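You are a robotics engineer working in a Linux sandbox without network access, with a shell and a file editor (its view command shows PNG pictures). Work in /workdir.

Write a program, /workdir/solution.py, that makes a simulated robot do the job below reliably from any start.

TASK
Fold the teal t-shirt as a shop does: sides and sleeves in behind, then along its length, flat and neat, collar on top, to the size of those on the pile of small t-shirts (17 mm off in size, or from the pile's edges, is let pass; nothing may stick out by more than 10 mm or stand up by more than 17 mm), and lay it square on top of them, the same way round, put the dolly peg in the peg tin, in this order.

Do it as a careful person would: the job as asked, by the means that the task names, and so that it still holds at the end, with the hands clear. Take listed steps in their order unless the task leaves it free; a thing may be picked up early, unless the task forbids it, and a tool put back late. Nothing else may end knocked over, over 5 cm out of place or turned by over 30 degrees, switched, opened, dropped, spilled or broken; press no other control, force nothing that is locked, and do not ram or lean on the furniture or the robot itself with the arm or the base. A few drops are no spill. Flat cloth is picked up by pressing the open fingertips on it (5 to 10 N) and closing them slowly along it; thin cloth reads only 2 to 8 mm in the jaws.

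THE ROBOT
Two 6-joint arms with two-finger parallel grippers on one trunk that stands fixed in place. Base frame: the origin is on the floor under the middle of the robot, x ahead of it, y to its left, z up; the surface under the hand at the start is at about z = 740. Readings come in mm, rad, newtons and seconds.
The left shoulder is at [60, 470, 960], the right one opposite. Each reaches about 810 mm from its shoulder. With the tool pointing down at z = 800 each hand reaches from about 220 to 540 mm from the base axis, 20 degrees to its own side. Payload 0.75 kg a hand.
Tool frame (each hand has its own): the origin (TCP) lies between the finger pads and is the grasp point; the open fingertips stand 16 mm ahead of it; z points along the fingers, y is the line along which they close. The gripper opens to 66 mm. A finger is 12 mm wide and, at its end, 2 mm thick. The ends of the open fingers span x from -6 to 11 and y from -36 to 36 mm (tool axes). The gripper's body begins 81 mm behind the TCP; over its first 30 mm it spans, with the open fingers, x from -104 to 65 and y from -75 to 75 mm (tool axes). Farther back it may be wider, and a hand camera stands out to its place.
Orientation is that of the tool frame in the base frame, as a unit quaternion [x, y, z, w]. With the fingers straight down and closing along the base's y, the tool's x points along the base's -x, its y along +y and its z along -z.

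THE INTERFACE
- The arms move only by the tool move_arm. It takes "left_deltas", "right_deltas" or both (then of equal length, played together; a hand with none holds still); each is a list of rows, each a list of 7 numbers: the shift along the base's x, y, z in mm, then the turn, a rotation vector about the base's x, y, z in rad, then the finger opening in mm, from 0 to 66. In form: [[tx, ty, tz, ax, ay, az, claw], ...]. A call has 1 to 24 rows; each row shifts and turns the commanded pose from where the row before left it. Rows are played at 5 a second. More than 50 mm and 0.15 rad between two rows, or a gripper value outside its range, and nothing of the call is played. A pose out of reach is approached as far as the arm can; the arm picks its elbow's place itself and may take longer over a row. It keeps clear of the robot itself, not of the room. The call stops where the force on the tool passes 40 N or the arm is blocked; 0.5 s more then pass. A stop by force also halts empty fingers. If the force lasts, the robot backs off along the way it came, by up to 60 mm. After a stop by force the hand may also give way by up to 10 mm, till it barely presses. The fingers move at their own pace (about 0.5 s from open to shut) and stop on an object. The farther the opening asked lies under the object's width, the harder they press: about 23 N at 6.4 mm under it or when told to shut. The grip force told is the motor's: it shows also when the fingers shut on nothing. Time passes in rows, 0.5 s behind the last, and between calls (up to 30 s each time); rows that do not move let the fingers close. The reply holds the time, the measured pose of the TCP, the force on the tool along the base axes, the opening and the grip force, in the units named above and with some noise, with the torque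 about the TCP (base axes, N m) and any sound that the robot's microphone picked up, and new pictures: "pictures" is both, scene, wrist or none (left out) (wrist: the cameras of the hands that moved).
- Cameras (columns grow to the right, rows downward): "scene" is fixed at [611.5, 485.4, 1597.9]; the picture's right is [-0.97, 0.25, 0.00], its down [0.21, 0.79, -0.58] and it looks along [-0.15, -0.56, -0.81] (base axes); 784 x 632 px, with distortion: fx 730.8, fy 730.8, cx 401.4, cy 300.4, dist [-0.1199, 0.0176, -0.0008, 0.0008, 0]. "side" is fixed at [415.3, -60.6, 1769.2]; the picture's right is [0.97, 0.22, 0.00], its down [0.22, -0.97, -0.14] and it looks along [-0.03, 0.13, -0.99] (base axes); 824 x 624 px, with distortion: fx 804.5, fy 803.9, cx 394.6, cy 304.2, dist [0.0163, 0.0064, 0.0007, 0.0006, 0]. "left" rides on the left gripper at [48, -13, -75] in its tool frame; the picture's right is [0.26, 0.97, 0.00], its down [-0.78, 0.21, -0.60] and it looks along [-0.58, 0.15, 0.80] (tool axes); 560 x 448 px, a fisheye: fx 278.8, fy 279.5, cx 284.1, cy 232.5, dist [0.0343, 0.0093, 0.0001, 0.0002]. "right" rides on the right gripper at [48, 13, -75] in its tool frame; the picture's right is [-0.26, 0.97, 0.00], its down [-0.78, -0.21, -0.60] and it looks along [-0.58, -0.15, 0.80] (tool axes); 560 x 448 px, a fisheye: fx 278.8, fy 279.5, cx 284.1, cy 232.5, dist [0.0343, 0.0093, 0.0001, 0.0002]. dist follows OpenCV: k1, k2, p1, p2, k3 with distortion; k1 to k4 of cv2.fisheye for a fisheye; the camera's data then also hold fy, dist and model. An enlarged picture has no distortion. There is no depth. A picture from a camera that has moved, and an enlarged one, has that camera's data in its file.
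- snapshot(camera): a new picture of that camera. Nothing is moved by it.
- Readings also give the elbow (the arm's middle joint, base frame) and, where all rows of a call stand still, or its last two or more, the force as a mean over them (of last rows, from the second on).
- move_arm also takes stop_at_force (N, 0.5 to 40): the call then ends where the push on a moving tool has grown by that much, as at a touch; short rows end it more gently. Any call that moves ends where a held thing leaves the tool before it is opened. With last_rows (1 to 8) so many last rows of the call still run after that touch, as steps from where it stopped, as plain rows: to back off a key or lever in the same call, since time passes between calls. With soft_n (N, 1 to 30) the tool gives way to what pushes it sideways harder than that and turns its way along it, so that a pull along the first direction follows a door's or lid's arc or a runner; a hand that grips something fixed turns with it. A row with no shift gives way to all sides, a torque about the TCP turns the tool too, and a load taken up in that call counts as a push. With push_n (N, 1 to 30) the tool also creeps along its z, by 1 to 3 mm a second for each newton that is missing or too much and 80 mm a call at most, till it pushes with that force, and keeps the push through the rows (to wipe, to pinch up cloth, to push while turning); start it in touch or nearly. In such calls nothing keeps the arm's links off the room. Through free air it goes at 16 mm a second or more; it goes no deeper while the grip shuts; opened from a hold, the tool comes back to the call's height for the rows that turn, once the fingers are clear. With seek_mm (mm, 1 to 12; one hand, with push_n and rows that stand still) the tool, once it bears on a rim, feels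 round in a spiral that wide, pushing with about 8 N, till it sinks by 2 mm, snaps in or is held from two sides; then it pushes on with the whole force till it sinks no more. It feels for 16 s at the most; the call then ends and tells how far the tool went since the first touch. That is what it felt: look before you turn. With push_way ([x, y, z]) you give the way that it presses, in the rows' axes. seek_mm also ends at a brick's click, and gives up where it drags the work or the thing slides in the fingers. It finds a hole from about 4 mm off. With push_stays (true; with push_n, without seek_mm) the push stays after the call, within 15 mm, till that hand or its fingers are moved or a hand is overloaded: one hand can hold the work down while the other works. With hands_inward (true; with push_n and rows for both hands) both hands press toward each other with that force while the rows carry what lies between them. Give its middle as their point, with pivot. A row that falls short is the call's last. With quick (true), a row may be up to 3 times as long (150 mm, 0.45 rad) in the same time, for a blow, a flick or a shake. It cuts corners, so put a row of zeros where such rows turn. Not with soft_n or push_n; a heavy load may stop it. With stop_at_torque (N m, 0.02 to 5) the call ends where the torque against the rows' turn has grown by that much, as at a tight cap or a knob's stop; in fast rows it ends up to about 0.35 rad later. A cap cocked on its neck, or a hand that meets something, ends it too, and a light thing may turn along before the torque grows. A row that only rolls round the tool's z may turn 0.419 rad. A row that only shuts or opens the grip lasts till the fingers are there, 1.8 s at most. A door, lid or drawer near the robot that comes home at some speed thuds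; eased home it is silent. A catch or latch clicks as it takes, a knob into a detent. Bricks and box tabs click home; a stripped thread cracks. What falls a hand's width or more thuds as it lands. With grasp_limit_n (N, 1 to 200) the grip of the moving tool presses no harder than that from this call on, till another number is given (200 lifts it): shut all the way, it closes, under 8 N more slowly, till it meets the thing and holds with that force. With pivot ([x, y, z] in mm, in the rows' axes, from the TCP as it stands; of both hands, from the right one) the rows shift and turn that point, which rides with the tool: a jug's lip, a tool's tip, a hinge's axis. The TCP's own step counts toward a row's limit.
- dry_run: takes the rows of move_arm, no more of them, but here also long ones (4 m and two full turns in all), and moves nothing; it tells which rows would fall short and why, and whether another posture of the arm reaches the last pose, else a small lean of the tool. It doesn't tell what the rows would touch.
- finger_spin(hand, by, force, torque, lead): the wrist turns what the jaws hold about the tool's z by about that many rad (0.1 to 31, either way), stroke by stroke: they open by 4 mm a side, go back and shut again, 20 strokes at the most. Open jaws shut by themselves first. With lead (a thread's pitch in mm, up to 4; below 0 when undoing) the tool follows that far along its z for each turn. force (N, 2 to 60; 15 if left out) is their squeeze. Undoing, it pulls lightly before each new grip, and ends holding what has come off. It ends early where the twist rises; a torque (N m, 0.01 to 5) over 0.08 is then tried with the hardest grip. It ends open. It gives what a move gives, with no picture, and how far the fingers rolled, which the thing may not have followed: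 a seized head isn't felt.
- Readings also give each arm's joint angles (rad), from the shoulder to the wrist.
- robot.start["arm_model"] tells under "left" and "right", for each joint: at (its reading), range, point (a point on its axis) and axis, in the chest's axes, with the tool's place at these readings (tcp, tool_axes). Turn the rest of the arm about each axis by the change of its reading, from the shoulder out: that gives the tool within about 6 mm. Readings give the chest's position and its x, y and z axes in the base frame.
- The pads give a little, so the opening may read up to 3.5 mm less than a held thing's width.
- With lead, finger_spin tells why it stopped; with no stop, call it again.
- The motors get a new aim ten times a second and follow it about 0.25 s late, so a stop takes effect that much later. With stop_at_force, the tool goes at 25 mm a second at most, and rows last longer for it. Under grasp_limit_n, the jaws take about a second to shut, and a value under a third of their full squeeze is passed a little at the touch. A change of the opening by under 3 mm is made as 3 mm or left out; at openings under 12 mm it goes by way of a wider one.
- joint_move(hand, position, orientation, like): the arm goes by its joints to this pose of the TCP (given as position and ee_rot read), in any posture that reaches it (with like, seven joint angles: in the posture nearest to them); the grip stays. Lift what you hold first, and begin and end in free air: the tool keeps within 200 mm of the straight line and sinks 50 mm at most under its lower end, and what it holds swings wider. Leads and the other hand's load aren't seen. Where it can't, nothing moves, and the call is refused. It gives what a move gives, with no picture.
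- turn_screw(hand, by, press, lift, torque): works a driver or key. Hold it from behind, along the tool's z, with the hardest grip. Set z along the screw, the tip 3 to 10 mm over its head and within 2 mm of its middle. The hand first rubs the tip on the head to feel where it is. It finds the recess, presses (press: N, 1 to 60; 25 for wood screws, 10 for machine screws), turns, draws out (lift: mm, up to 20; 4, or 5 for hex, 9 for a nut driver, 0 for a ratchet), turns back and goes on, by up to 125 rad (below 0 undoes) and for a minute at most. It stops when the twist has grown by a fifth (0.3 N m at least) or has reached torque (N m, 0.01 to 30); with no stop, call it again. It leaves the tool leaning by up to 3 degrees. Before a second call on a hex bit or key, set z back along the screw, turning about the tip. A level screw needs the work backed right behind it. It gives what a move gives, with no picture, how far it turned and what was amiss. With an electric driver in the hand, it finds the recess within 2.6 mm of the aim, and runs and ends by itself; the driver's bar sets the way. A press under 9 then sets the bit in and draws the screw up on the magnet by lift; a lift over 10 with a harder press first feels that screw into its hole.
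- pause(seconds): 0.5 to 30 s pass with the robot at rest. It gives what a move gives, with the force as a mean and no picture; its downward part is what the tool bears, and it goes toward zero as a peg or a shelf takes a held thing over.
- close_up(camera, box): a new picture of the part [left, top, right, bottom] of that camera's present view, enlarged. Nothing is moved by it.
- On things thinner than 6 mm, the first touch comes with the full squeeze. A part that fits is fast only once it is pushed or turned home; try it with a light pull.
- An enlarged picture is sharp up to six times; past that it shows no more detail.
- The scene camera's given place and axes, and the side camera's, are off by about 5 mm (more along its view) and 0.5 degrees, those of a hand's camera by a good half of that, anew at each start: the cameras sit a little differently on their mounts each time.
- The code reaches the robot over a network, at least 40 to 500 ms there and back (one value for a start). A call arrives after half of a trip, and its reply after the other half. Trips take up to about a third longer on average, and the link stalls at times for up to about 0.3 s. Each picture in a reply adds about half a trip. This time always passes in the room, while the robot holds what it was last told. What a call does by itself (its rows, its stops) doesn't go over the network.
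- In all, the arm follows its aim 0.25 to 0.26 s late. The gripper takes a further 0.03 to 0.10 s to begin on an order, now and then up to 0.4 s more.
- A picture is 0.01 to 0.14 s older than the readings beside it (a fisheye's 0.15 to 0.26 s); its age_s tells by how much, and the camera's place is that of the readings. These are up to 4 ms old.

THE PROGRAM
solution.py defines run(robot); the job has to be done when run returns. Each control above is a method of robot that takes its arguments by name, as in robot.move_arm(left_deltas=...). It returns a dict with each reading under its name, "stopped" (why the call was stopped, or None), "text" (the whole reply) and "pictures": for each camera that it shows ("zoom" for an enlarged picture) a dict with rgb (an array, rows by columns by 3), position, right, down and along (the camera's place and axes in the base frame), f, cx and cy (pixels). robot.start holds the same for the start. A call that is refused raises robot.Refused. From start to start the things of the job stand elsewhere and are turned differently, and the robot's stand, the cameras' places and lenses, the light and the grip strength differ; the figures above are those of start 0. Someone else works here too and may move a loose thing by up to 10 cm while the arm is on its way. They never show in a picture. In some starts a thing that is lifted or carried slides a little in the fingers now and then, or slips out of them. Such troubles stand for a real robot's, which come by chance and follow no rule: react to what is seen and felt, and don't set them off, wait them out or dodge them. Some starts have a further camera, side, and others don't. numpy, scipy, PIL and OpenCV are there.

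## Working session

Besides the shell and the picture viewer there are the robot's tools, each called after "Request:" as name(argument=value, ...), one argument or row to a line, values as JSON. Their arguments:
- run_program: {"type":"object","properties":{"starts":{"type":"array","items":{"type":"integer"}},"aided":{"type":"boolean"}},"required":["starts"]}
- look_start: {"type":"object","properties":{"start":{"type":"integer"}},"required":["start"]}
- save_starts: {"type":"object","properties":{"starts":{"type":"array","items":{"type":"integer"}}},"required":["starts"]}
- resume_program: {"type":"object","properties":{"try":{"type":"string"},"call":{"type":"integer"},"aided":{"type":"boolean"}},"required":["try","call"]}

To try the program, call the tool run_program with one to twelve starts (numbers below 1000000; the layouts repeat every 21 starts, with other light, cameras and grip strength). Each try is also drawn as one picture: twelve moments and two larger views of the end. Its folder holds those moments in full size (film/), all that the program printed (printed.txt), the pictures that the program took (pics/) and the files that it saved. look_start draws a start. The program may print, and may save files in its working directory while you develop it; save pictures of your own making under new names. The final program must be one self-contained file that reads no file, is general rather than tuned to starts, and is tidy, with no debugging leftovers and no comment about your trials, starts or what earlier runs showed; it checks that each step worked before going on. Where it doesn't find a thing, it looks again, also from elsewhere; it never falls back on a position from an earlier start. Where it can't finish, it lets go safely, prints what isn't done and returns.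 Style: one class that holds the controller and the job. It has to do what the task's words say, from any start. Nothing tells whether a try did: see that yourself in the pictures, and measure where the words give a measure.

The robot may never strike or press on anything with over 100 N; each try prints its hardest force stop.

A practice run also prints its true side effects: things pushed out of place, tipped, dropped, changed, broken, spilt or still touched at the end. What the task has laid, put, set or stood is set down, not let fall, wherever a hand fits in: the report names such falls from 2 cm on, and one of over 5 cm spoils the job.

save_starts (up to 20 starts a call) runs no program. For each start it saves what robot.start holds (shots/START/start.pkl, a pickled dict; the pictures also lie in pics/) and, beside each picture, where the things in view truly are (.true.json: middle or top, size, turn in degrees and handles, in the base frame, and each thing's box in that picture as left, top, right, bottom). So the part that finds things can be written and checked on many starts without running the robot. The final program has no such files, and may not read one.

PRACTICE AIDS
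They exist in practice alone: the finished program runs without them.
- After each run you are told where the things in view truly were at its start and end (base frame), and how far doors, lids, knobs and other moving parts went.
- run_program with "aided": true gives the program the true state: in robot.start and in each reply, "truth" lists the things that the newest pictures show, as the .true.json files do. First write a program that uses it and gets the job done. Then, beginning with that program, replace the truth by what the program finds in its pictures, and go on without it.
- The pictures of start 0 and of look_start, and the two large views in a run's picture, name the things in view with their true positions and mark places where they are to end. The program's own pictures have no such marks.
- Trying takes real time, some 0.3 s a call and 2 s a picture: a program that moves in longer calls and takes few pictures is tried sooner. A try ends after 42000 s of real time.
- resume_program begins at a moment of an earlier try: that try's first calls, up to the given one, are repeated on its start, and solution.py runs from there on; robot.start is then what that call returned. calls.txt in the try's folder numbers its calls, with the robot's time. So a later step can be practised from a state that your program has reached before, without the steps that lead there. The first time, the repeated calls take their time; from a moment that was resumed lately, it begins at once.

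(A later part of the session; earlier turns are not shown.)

View /workdir/b.png

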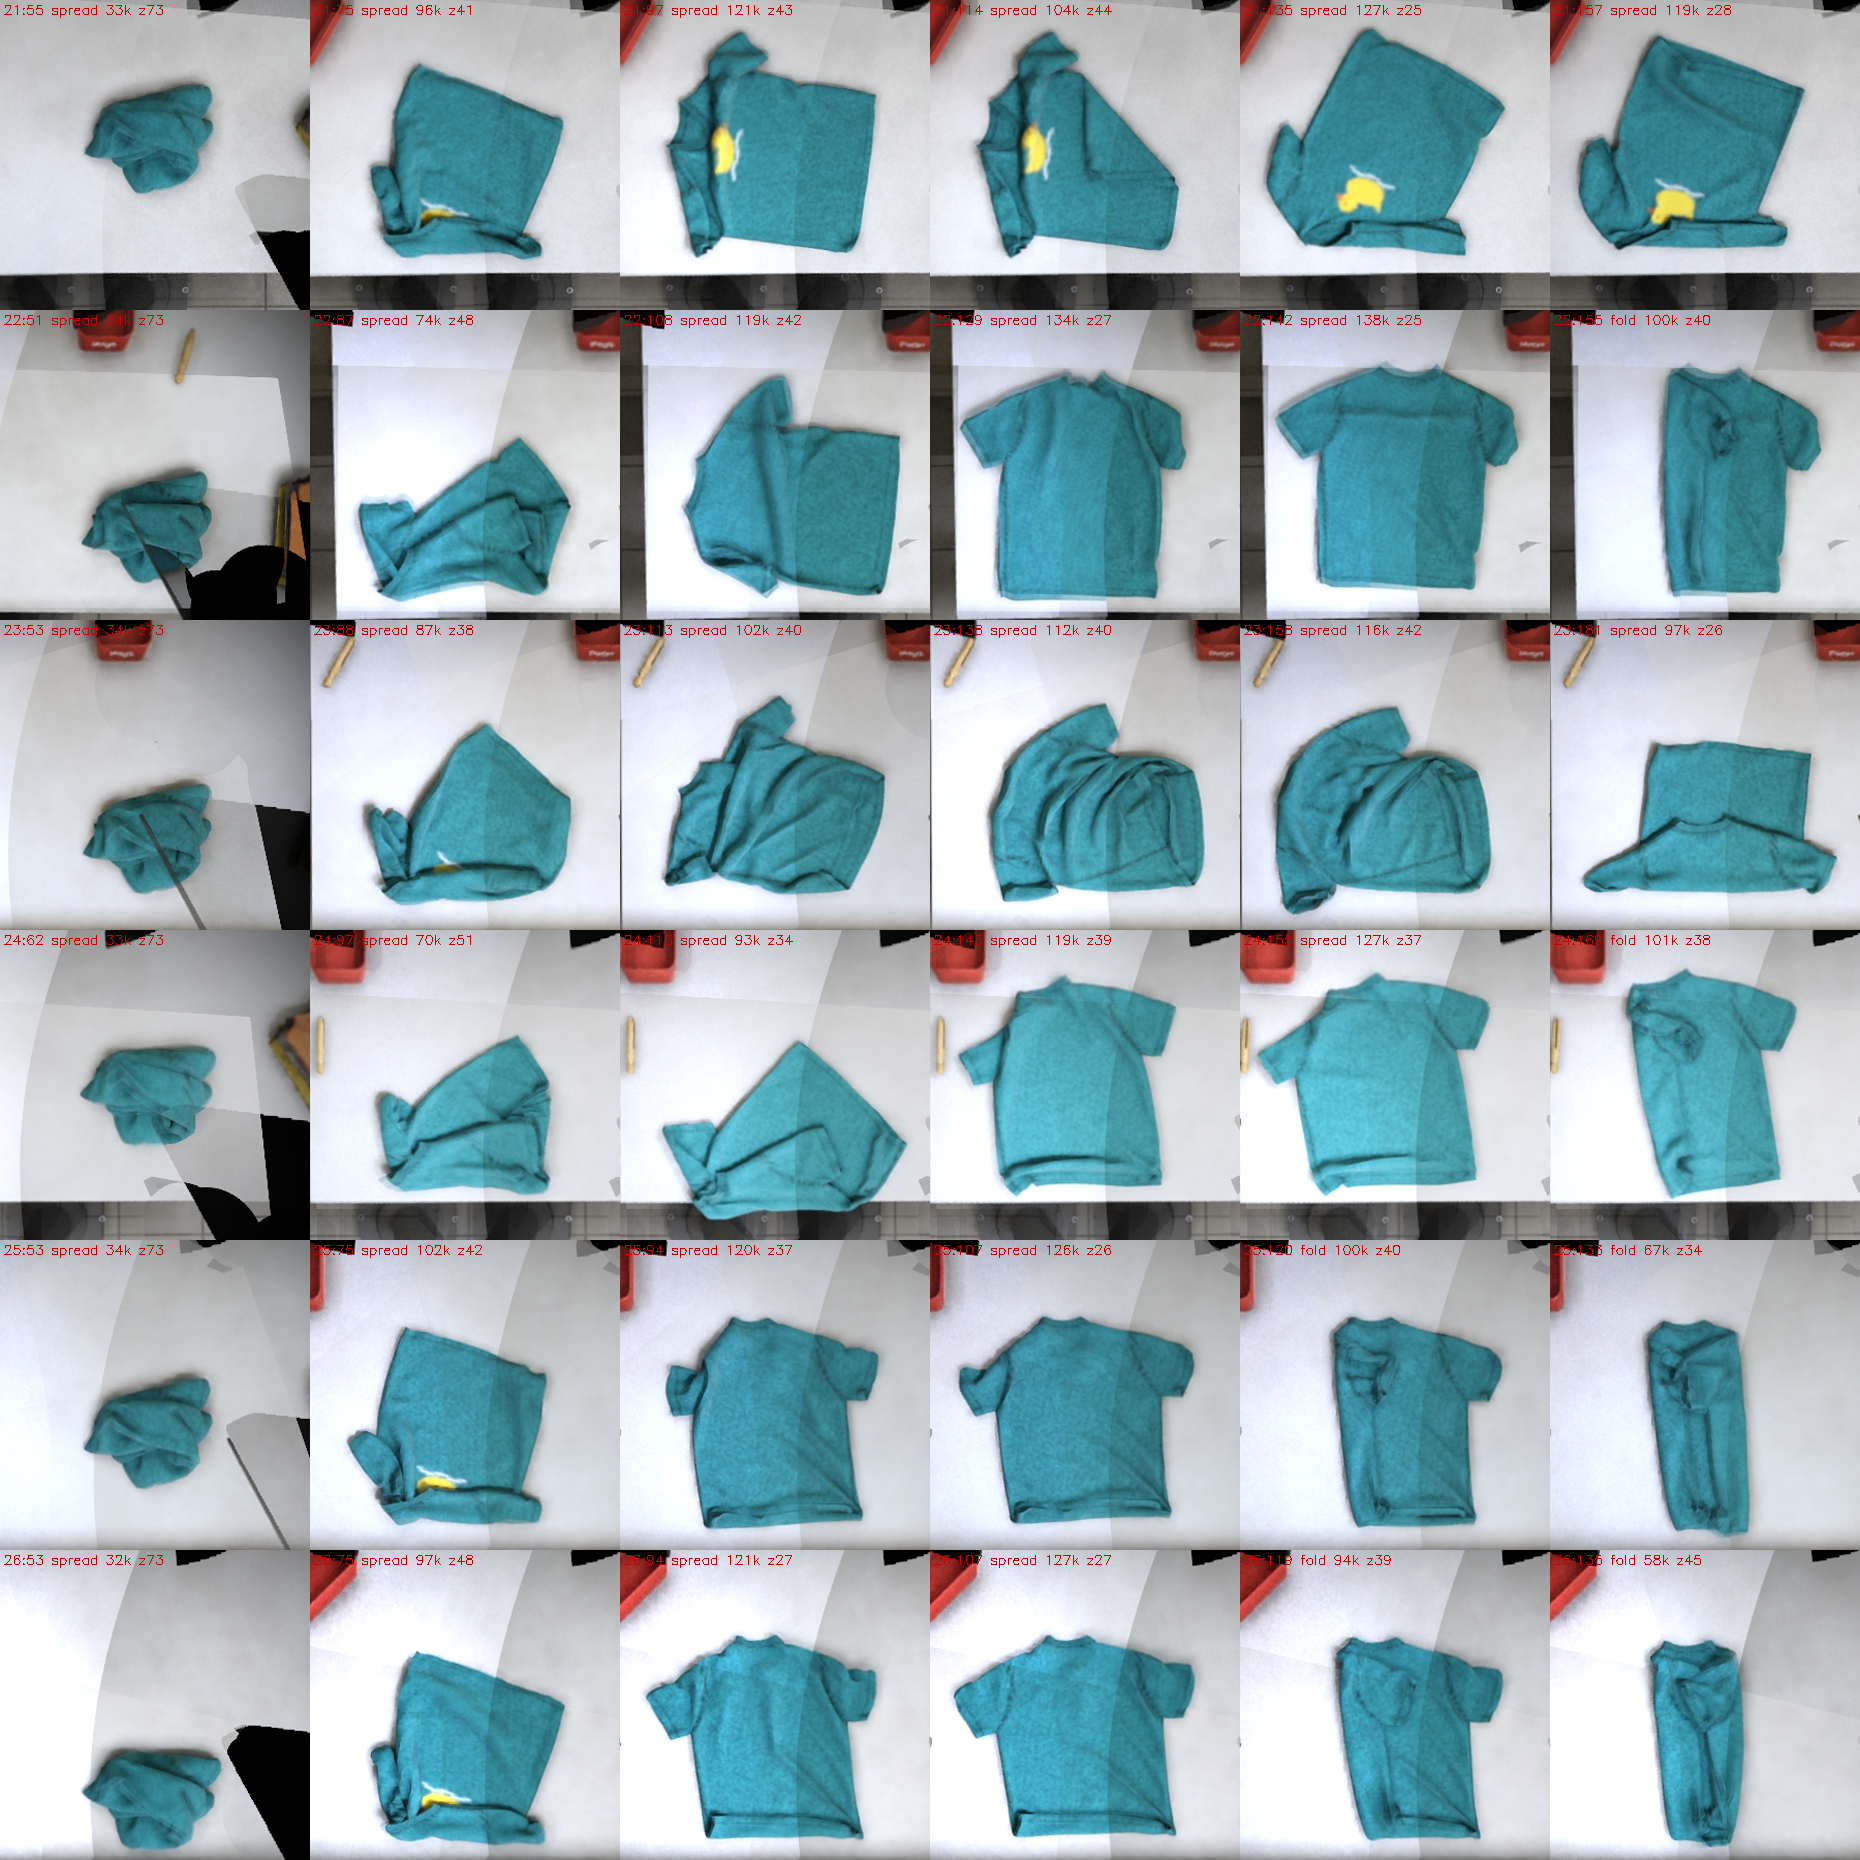

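View /workdir/a.png

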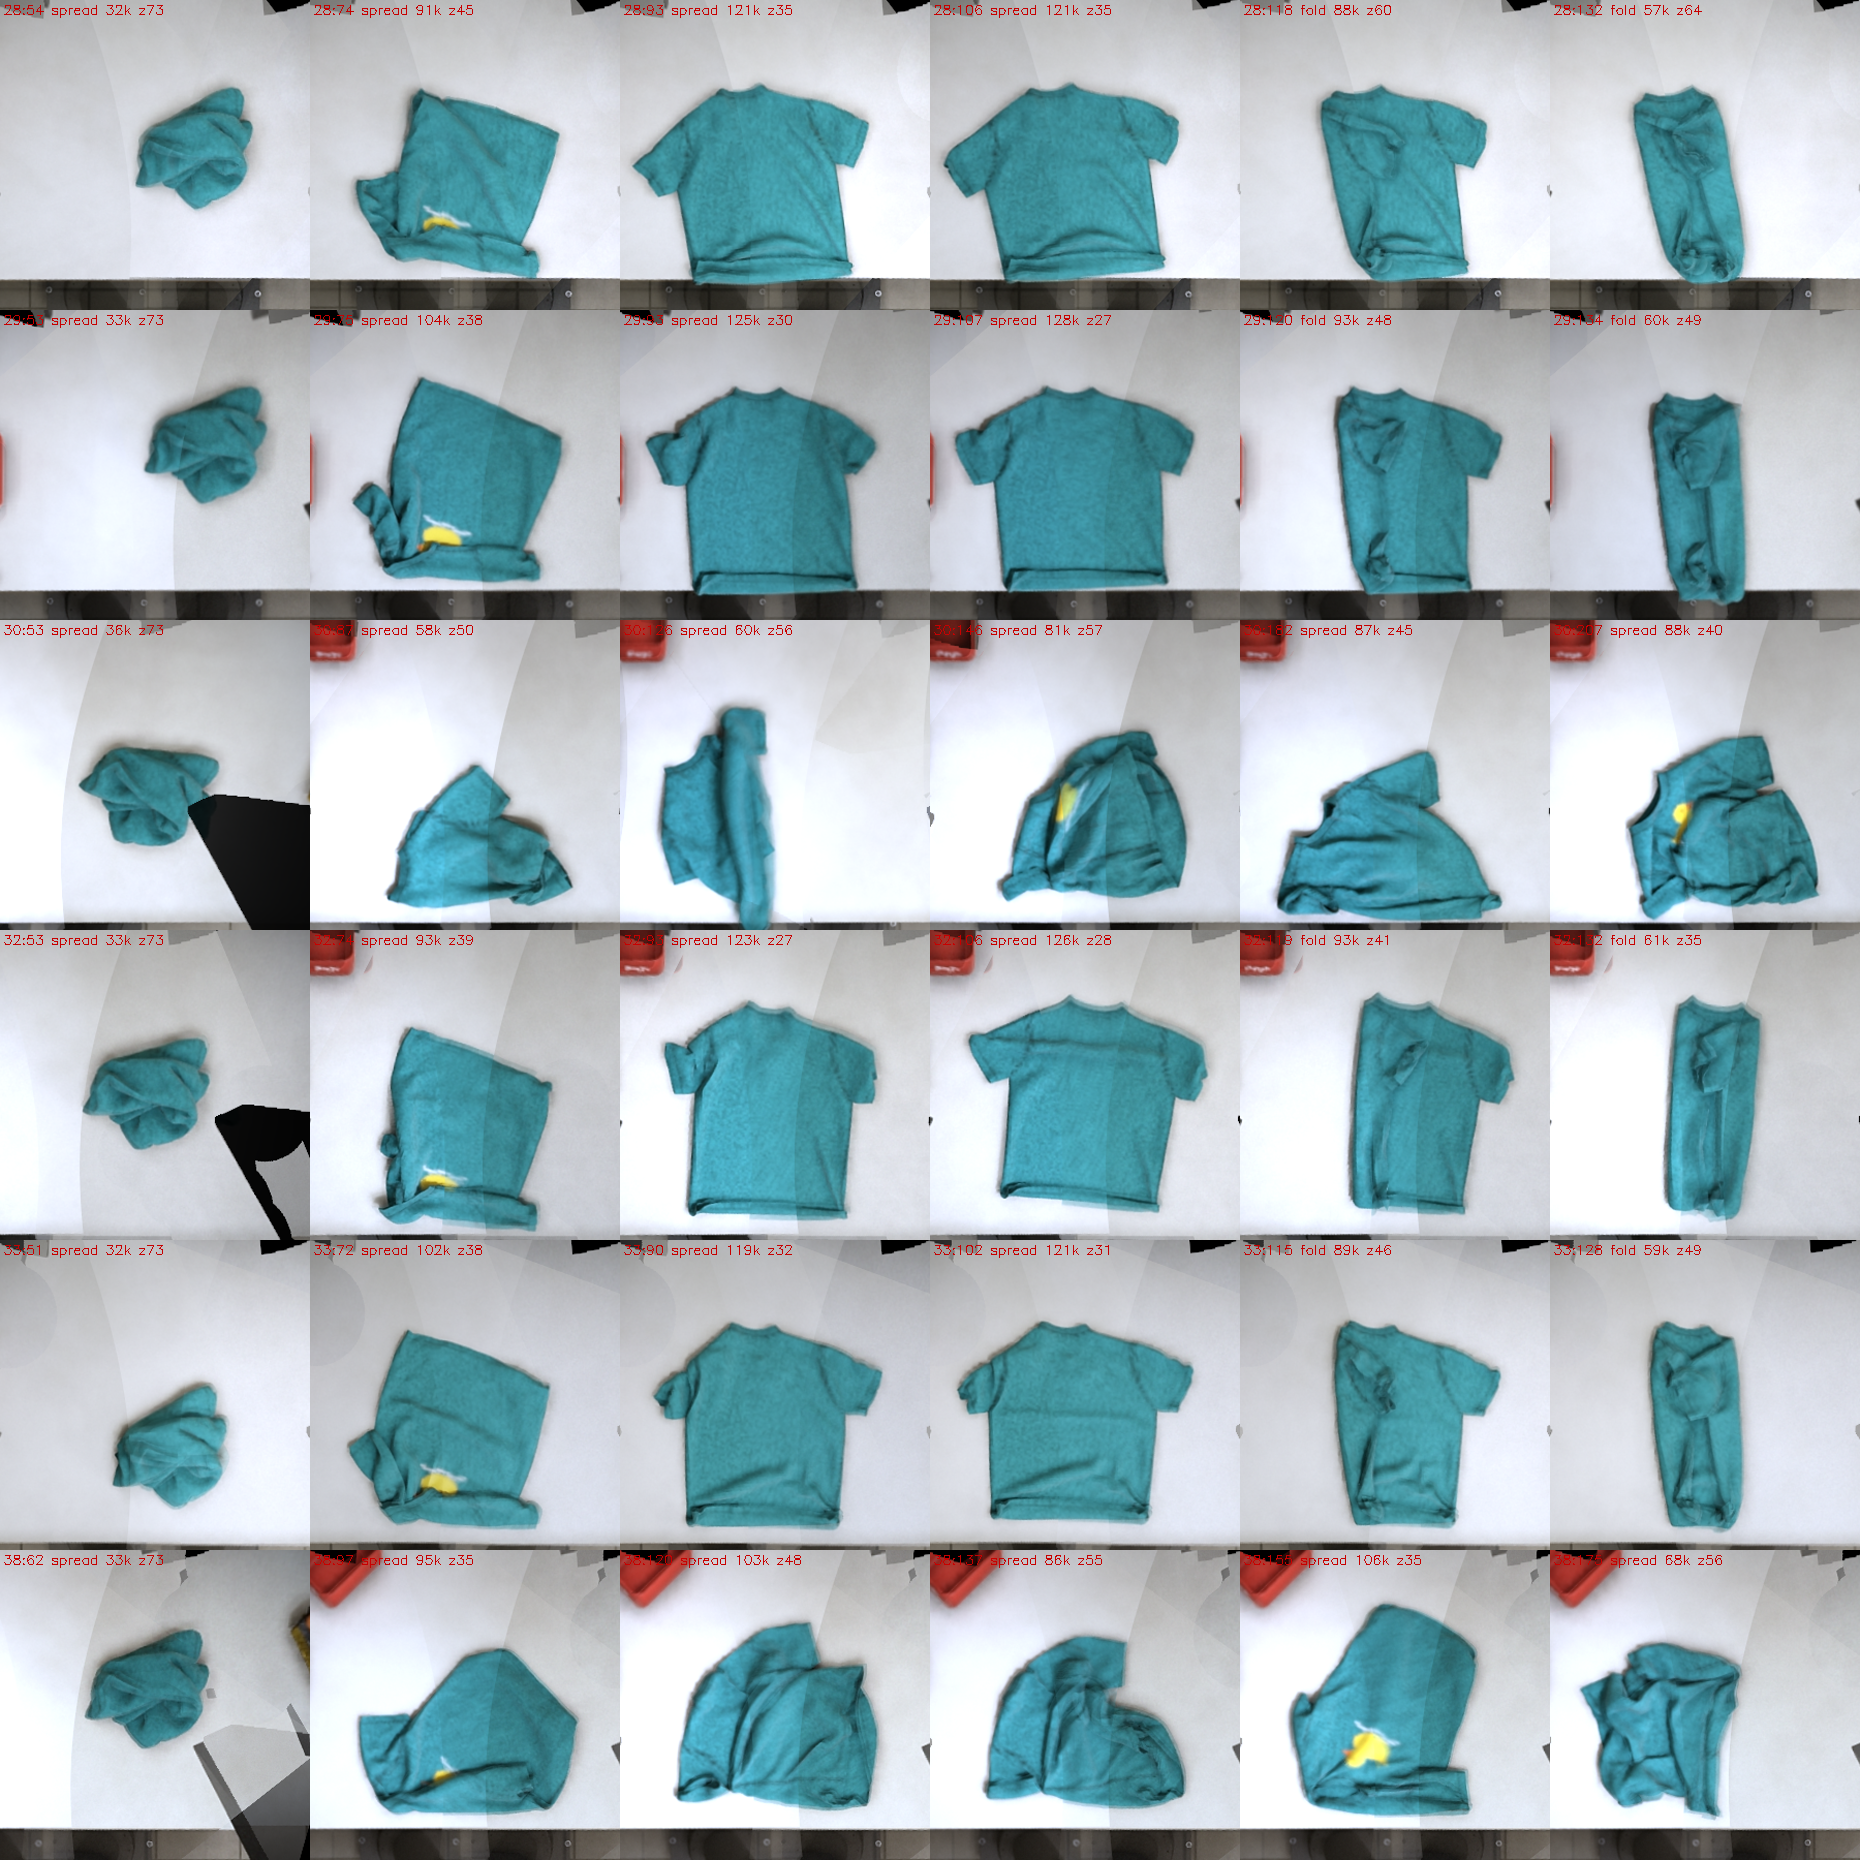

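```bash
cd /workdir && ls && wc -l src/*.py *.py && cat solution.py
```

```text
__pycache__
a.png
b.png
build.py
cam.py
core.py
dev.py
exp.py
layouts.pkl
lib.py
pics
runs
shots
solution.py
src
src_old13
start0
tools
view
   208 src/a_geometry.py
   217 src/b_vision.py
   134 src/b_wshirt.py
   214 src/c_control.py
   247 src/d_things.py
   278 src/e_cloth.py
   174 src/f_fold.py
     2 build.py
    55 cam.py
  1472 core.py
    46 dev.py
    45 exp.py
   151 lib.py
    42 solution.py
  3285 total
import sys; sys.path.insert(0,'/workdir')
from exp import *
def scoop(F,fit,pile,face,under=32,T=.95):
    """face: bearing, in the package's frame, in which the fingers go in"""
    h='right'; O=62; mid_=(fit.low+fit.high)/2
    A=vec(*place(mid_,fit.at),fit.at[2]+face); local=unplace(F.cloth.outline,A); near=local[abs(local[:,1])<12,0]
    x0,x1=near.min(),local[:,0].max(); drop=x1-x0-under; say('edge',x0,x1,drop)
    # frame on the pile: x from the held edge toward the free one
    B=vec(*pile[:2],pile[2]-face); rest=PILE_TOP
    def P(inn,z,o,t,r): return vec(*place(vec(x0+inn+np.cos(t)*o/2,0,F.arms[h].floor+z+np.sin(t)*o/2),A),A[2],t,r)
    def Q(f,z,t,r,k): return vec(*place(vec(x0+under+f,0,rest+z),B),A[2]+wrap(B[2]+np.pi-A[2])+2*np.pi*k,-t,r)
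    best=None
    for r,k in product((np.pi/2,-np.pi/2),(0,-1,1)):
        E=next((t for t in np.arange(1.25,0,-.05) if reachable(h,Q(0,10,t,r,k)) and reachable(h,Q(-40*np.sin(t),10+40*np.cos(t),t,r,k))),0)
        up=[P(under,40,0,.7,r),P(under+.35*drop,.75*drop,0,.25,r),P(under+.3*drop,drop+62+35,0,.0,r)]
        for p in up:
            while not reachable(h,p,.6): p[:2]-=6*way(outward(h,p))
        over=[Q(drop+8,drop+35,0,r,k),Q(drop+8,drop-3,0,r,k)]
        for p in over:
            while not reachable(h,p,.6) and p[4]>-1.5: p[4]-=.05
        down=[Q(.55*drop,.6*drop,max(E*.4,-over[1][4]),r,k),Q(15,34,E*.9,r,k),Q(0,10,E,r,k)]
        path=[P(-15,0,O,T,r),P(under,2,0,.82,r),*up,*over,*down]
        fine=np.vstack([np.linspace(a,b,14) for a,b in zip(path,path[1:])]); q=np.array([arm_joints(h,*tool_frame(p)) for p in fine])
        cost=abs(np.diff(q[:,5])).sum()+10*sum(not reachable(h,p,.3) for p in fine); say('opt',r,k,E,cost)
        if best is None or cost<best[0]: best=cost,r,k,E,up,over,down
    _,r,k,E,up,over,down=best
    F.travel({h:P(-15,25,O,T,r)},O)
    F.move({h:[P(-15,-4,O,T,r)]},step=12); fl=F.tip(h)[2]-np.sin(T)*O/2; say('floor',F.arms[h].floor,fl); F.arms[h].floor=np.clip(fl,738,750)
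    F.move({h:[P(-15,4,O,T,r),P(under-12,2.5,O,T,r)]},step=8)
    F.move({h:[(P(under-12*o/O,2.5,o,.82+(T-.82)*o/O,r),o) for o in(46,32,18,0)]},step=15); F.move({h:[None]})
    F.move({h:up},step=30); zoom(F,'hang',F.tip(h)-vec(0,0,80))
    F.move({h:over[:1]},step=35)
    F.move({h:over[1:]+down},step=22)
    out=Q(-45*np.sin(E),10+45*np.cos(E),E,r,k)
    F.move({h:[(None,24),out,out+raised(80)]},step=12)
def job(F):
    pile=F.things['pile']=vec(374,-682,np.radians(-5))
    fit=F.checked(True,FOLDED,vec(580,-2,0))
    if RUN%2==1: goal=vec(490,-20,0); F.STROKE=0; fit=F.checked(F.slide(fit.at,goal),FOLDED,goal)
    scoop(F,fit,pile,(0,np.pi/2)[RUN%2])
    F.note('onpile',lie(F.look_on_pile(),FOLDED,pile)); inspect(F,'end',vec(*pile[:2],810))
def run(robot): relaunch(robot,X,job,'023_start22',193)
```

```bash
cd /workdir && cat src/a_geometry.py
```

```text
"""Fold the teal t-shirt, lay it on the pile, then put the dolly peg in the peg tin.

Lengths are in mm and angles in rad, in the base frame. A hand pose is the array
[x, y, z, heading, tilt, roll]: where the fingertips are, the way the hand leans, how far
it leans from straight down, and its turn about the fingers.
"""
from contextlib import suppress
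from functools import cache
from itertools import islice, permutations, product
from types import SimpleNamespace as Bag

import cv2
import numpy as np
from scipy import ndimage
from scipy.optimize import least_squares
from scipy.spatial.transform import Rotation

HANDS = ("left", "right")
SIDE = {"left": 1.0, "right": -1.0}
TABLE = 740.0

# The arm: links, joint axes, and how its soft joints lag (degrees; plain, and per unit of load).
SHOULDER = {hand: np.array([60.0, 470.0 * SIDE[hand], 960.0]) for hand in HANDS}
UPPER_ARM, FOREARM, WRIST, FINGERTIP = 305.9, 300.0, 199.7, 16.0
JOINT_AXES = (2, 1, 1, 0, 1, 0)
TOOL_AXES = np.array([[0.0, 0, 1], [0, 1, 0], [-1, 0, 0]])
SAG = np.radians([0, -1.28, -0.35, 0, -0.5, 0])
FRICTION = np.radians([0.22, 0.54, 0.13, 0.22, 0.28, 0.25])
LOAD_FRICTION = np.radians([0, 0.66, 0.81, 0, 0.3, 0])

# The front top edge of the trunk, which is wider than the table.
TRUNK = np.array([160.0, 0, 840])
# Balls (x, y, z, radius in tool axes) that cover a gripper with its brackets.
GRIPPER = np.array([
    [2, 0, 0, 22], [0, -18, -35, 32], [0, 18, -35, 32], [0, -50, -92, 36], [0, 50, -92, 36],
    [45, 0, -90, 36], [-60, 0, -105, 34], [-104, 0, -118, 44], [0, 0, -130, 50], [0, 0, -190, 50]], float)
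# Outline of one finger as its camera sees it (tool axes, y from the finger's inner face).
FINGER = np.array([
    [-5, -1, 17], [-5, 3, 17], [8, -1, 17], [26, -4, -62], [22, 46, -70], [-20, -3, -70],
    [-12, 50, -44], [-12, 30, -24], [14, 46, -38]], float)

# The top view of the table: row = x, column = y.
CELL = 2.0
GRID = np.stack(np.meshgrid(np.arange(100, 960, CELL), np.arange(-960, 620, CELL), indexing="ij"), -1)


def vec(*values):
    return np.array(values, float)


def norm(v):
    return np.linalg.norm(v, axis=-1)


def unit(v):
    return np.asarray(v, float) / max(norm(v), 1e-9)


def bearing(v):
    return np.arctan2(v[..., 1], v[..., 0])


def way(angle):
    return np.stack([np.cos(angle), np.sin(angle)], -1)


def left_of(v):
    return vec(-v[1], v[0])


def wrap(angle, period=2 * np.pi):
    return (angle + period / 2) % period - period / 2


def turn(axis, angle):
    """Rotation matrix about the x (0), y (1) or z (2) axis."""
    m, i, j = np.eye(3), (axis + 1) % 3, (axis + 2) % 3
    m[i, i] = m[j, j] = np.cos(angle)
    m[j, i], m[i, j] = np.sin(angle), -np.sin(angle)
    return m


def place(points, at):
    """Points of a thing's own frame, moved to at = (x, y, turn)."""
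    out = np.array(points, float)
    out[..., :2] = out[..., :2] @ turn(2, at[2])[:2, :2].T + at[:2]
    return out


def place_all(points, places):
    """Points of a thing's own frame at each of many places."""
    x, y = np.asarray(points, float).T[:2, :, None]
    return places[:, None, :2] + x * way(places[:, 2:]) + y * way(places[:, 2:] + np.pi / 2)


def unplace(points, at):
    return (np.asarray(points, float) - at[:2]) @ turn(2, at[2])[:2, :2]


def raised(z):
    """The change of a pose that lifts it by z."""
    return vec(0, 0, z, 0, 0, 0)


def tool_frame(pose):
    axes = turn(2, pose[3]) @ turn(1, np.pi - pose[4]) @ turn(2, pose[5])
    return pose[:3] - FINGERTIP * axes[:, 2], axes


def arm_chain(hand, q):
    """Forward kinematics: the TCP, the tool's axes, and each joint's axis and place."""
    frame, point, axes, points = np.eye(3), SHOULDER[hand], [], []
    for axis, length, angle in zip(JOINT_AXES, (0, UPPER_ARM, FOREARM, 0, WRIST, 0), q):
        axes.append(frame[:, axis])
        points.append(point)
        frame = frame @ turn(axis, angle)
        point = point + frame[:, 0] * length
    return point, frame @ TOOL_AXES, np.array(axes), np.array(points)


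def arm_joints(hand, tcp, axes):
    """Inverse kinematics, elbow up."""
    w = tcp - WRIST * axes[:, 2] - SHOULDER[hand]
    d = np.clip(norm(w), 50, UPPER_ARM + FOREARM - 0.01)
    lift = np.arccos((UPPER_ARM ** 2 + d * d - FOREARM ** 2) / (2 * UPPER_ARM * d))
    bend = np.arccos((d * d - UPPER_ARM ** 2 - FOREARM ** 2) / (2 * UPPER_ARM * FOREARM))
    base, raised = bearing(w), -np.arctan2(w[2], norm(w[:2])) - lift
    m = (turn(2, base) @ turn(1, raised + bend)).T @ axes @ TOOL_AXES.T
    return vec(base, raised, bend, np.arctan2(m[1, 0], -m[2, 0]), np.arccos(np.clip(m[0, 0], -1, 1)),
               np.arctan2(m[0, 1], m[0, 2]))


def reachable(hand, pose, bend=0.4):
    """Whether a pose keeps the elbow bent by so much, the joints in their ranges and the gripper off the trunk."""
    tcp, axes = tool_frame(pose)
    q = arm_joints(hand, tcp, axes)
    if not (bend < q[2] < 2.7 and -3.0 < q[1] < -0.23 and abs(q[3]) < 2.4 and 0.33 < q[4] < 2.1 and abs(q[5]) < 2.9):
        return False
    beyond = np.maximum(tcp + GRIPPER[:, :3] @ axes.T - TRUNK, 0)
    return (np.hypot(beyond[:, 0], beyond[:, 2]) - GRIPPER[:, 3]).min() > 15


def joint_lag(hand, q, going):
    """How far the command has to lead each joint, for the ways (-1 to 1) in which they last moved."""
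    tcp, _, axes, points = arm_chain(hand, q)
    load = np.zeros(6)
    for mass, at, last in ((1.03, points[2], 1), (0.68, points[3], 2), (1.0, tcp, 5)):
        load[:last + 1] -= mass * np.cross(axes, at - points)[:last + 1, 2] / 1000
    return SAG * load + going * (FRICTION + LOAD_FRICTION * abs(load))


def outward(hand, point):
    """The bearing of a point from the hand's shoulder."""
    return bearing(point[..., :2] - SHOULDER[hand][:2])


def holding(grasp, at, skew=0.0):
    """The pose of a grasp (given in a thing's own frame) on the thing at a place, or None if it is out of reach."""
    if norm(at[:2] - SHOULDER[grasp.hand][:2]) > 680 + 200 * grasp.tilt:
        return None
    tip = place(grasp.tip, at)
    home = outward(grasp.hand, tip)
    pose = vec(*tip, home + wrap(at[2] + grasp.heading + skew - home), grasp.tilt, 0)
    return pose if abs(pose[3] - home) < 2.2 and reachable(grasp.hand, pose) else None


def arm_balls(hand, tcp, axes):
    """Middles and radii of balls that cover an arm."""
    shoulder, elbow, wrist = arm_chain(hand, arm_joints(hand, tcp, axes))[3][1:4]
    links = np.vstack([np.linspace(wrist, elbow, 7), np.linspace(elbow, shoulder, 7)])
    return np.vstack([tcp + GRIPPER[:, :3] @ axes.T, links]), np.r_[GRIPPER[:, 3], [45.0] * 14]


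def balls_gap(a, b):
    return (norm(a[0][:, None] - b[0]) - a[1][:, None] - b[1]).min()


def clearance(poses):
    """The gap between the two arms in these poses."""
    return balls_gap(*(arm_balls(hand, *tool_frame(poses[hand])) for hand in HANDS))


def pose_options(hand, tip, heading, tilt):
    """The poses with the fingertips at tip that the arm reaches, best first: near a heading and tilt, the elbow bent."""
    home = outward(hand, tip)
    heading = home + wrap(heading - home)
    steepest = np.interp(tip[2] - TABLE, (5, 110, 300), (0.84, 1.2, 1.6))
    leans = np.array(list(product([heading, *(home + np.arange(-2.1, 2.2, 0.14))],
                                  [min(tilt, steepest), *np.arange(steepest, -0.1, -0.06)])))
    along = np.c_[np.sin(leans[:, 1:]) * way(leans[:, 0]), -np.cos(leans[:, 1])]
    stretch = norm(tip - (WRIST + FINGERTIP) * along - SHOULDER[hand])
    costs = (leans - (heading, tilt)) ** 2 @ (1, 0.6) + (np.maximum(stretch - 560, 0) / 50) ** 2
    for i in np.argsort(costs):
        pose = vec(*tip, *leans[i], 0)
        if stretch[i] < 600 and reachable(hand, pose):
            yield Bag(pose=pose, cost=costs[i], balls=arm_balls(hand, *tool_frame(pose)))


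def poses_at(tips, likes):
    """For each hand a pose at its tip, near its liked (heading, tilt), the hands clear of each other; or None."""
    for count in (1, 12, 70):
        options = [list(islice(pose_options(hand, tips[hand], *likes[hand]), count)) for hand in tips]
        for choice in sorted(product(*options), key=lambda choice: sum(option.cost for option in choice)):
            if len(choice) == 1 or balls_gap(choice[0].balls, choice[1].balls) > 18:
                return {hand: option.pose for hand, option in zip(tips, choice)}
    return None
```

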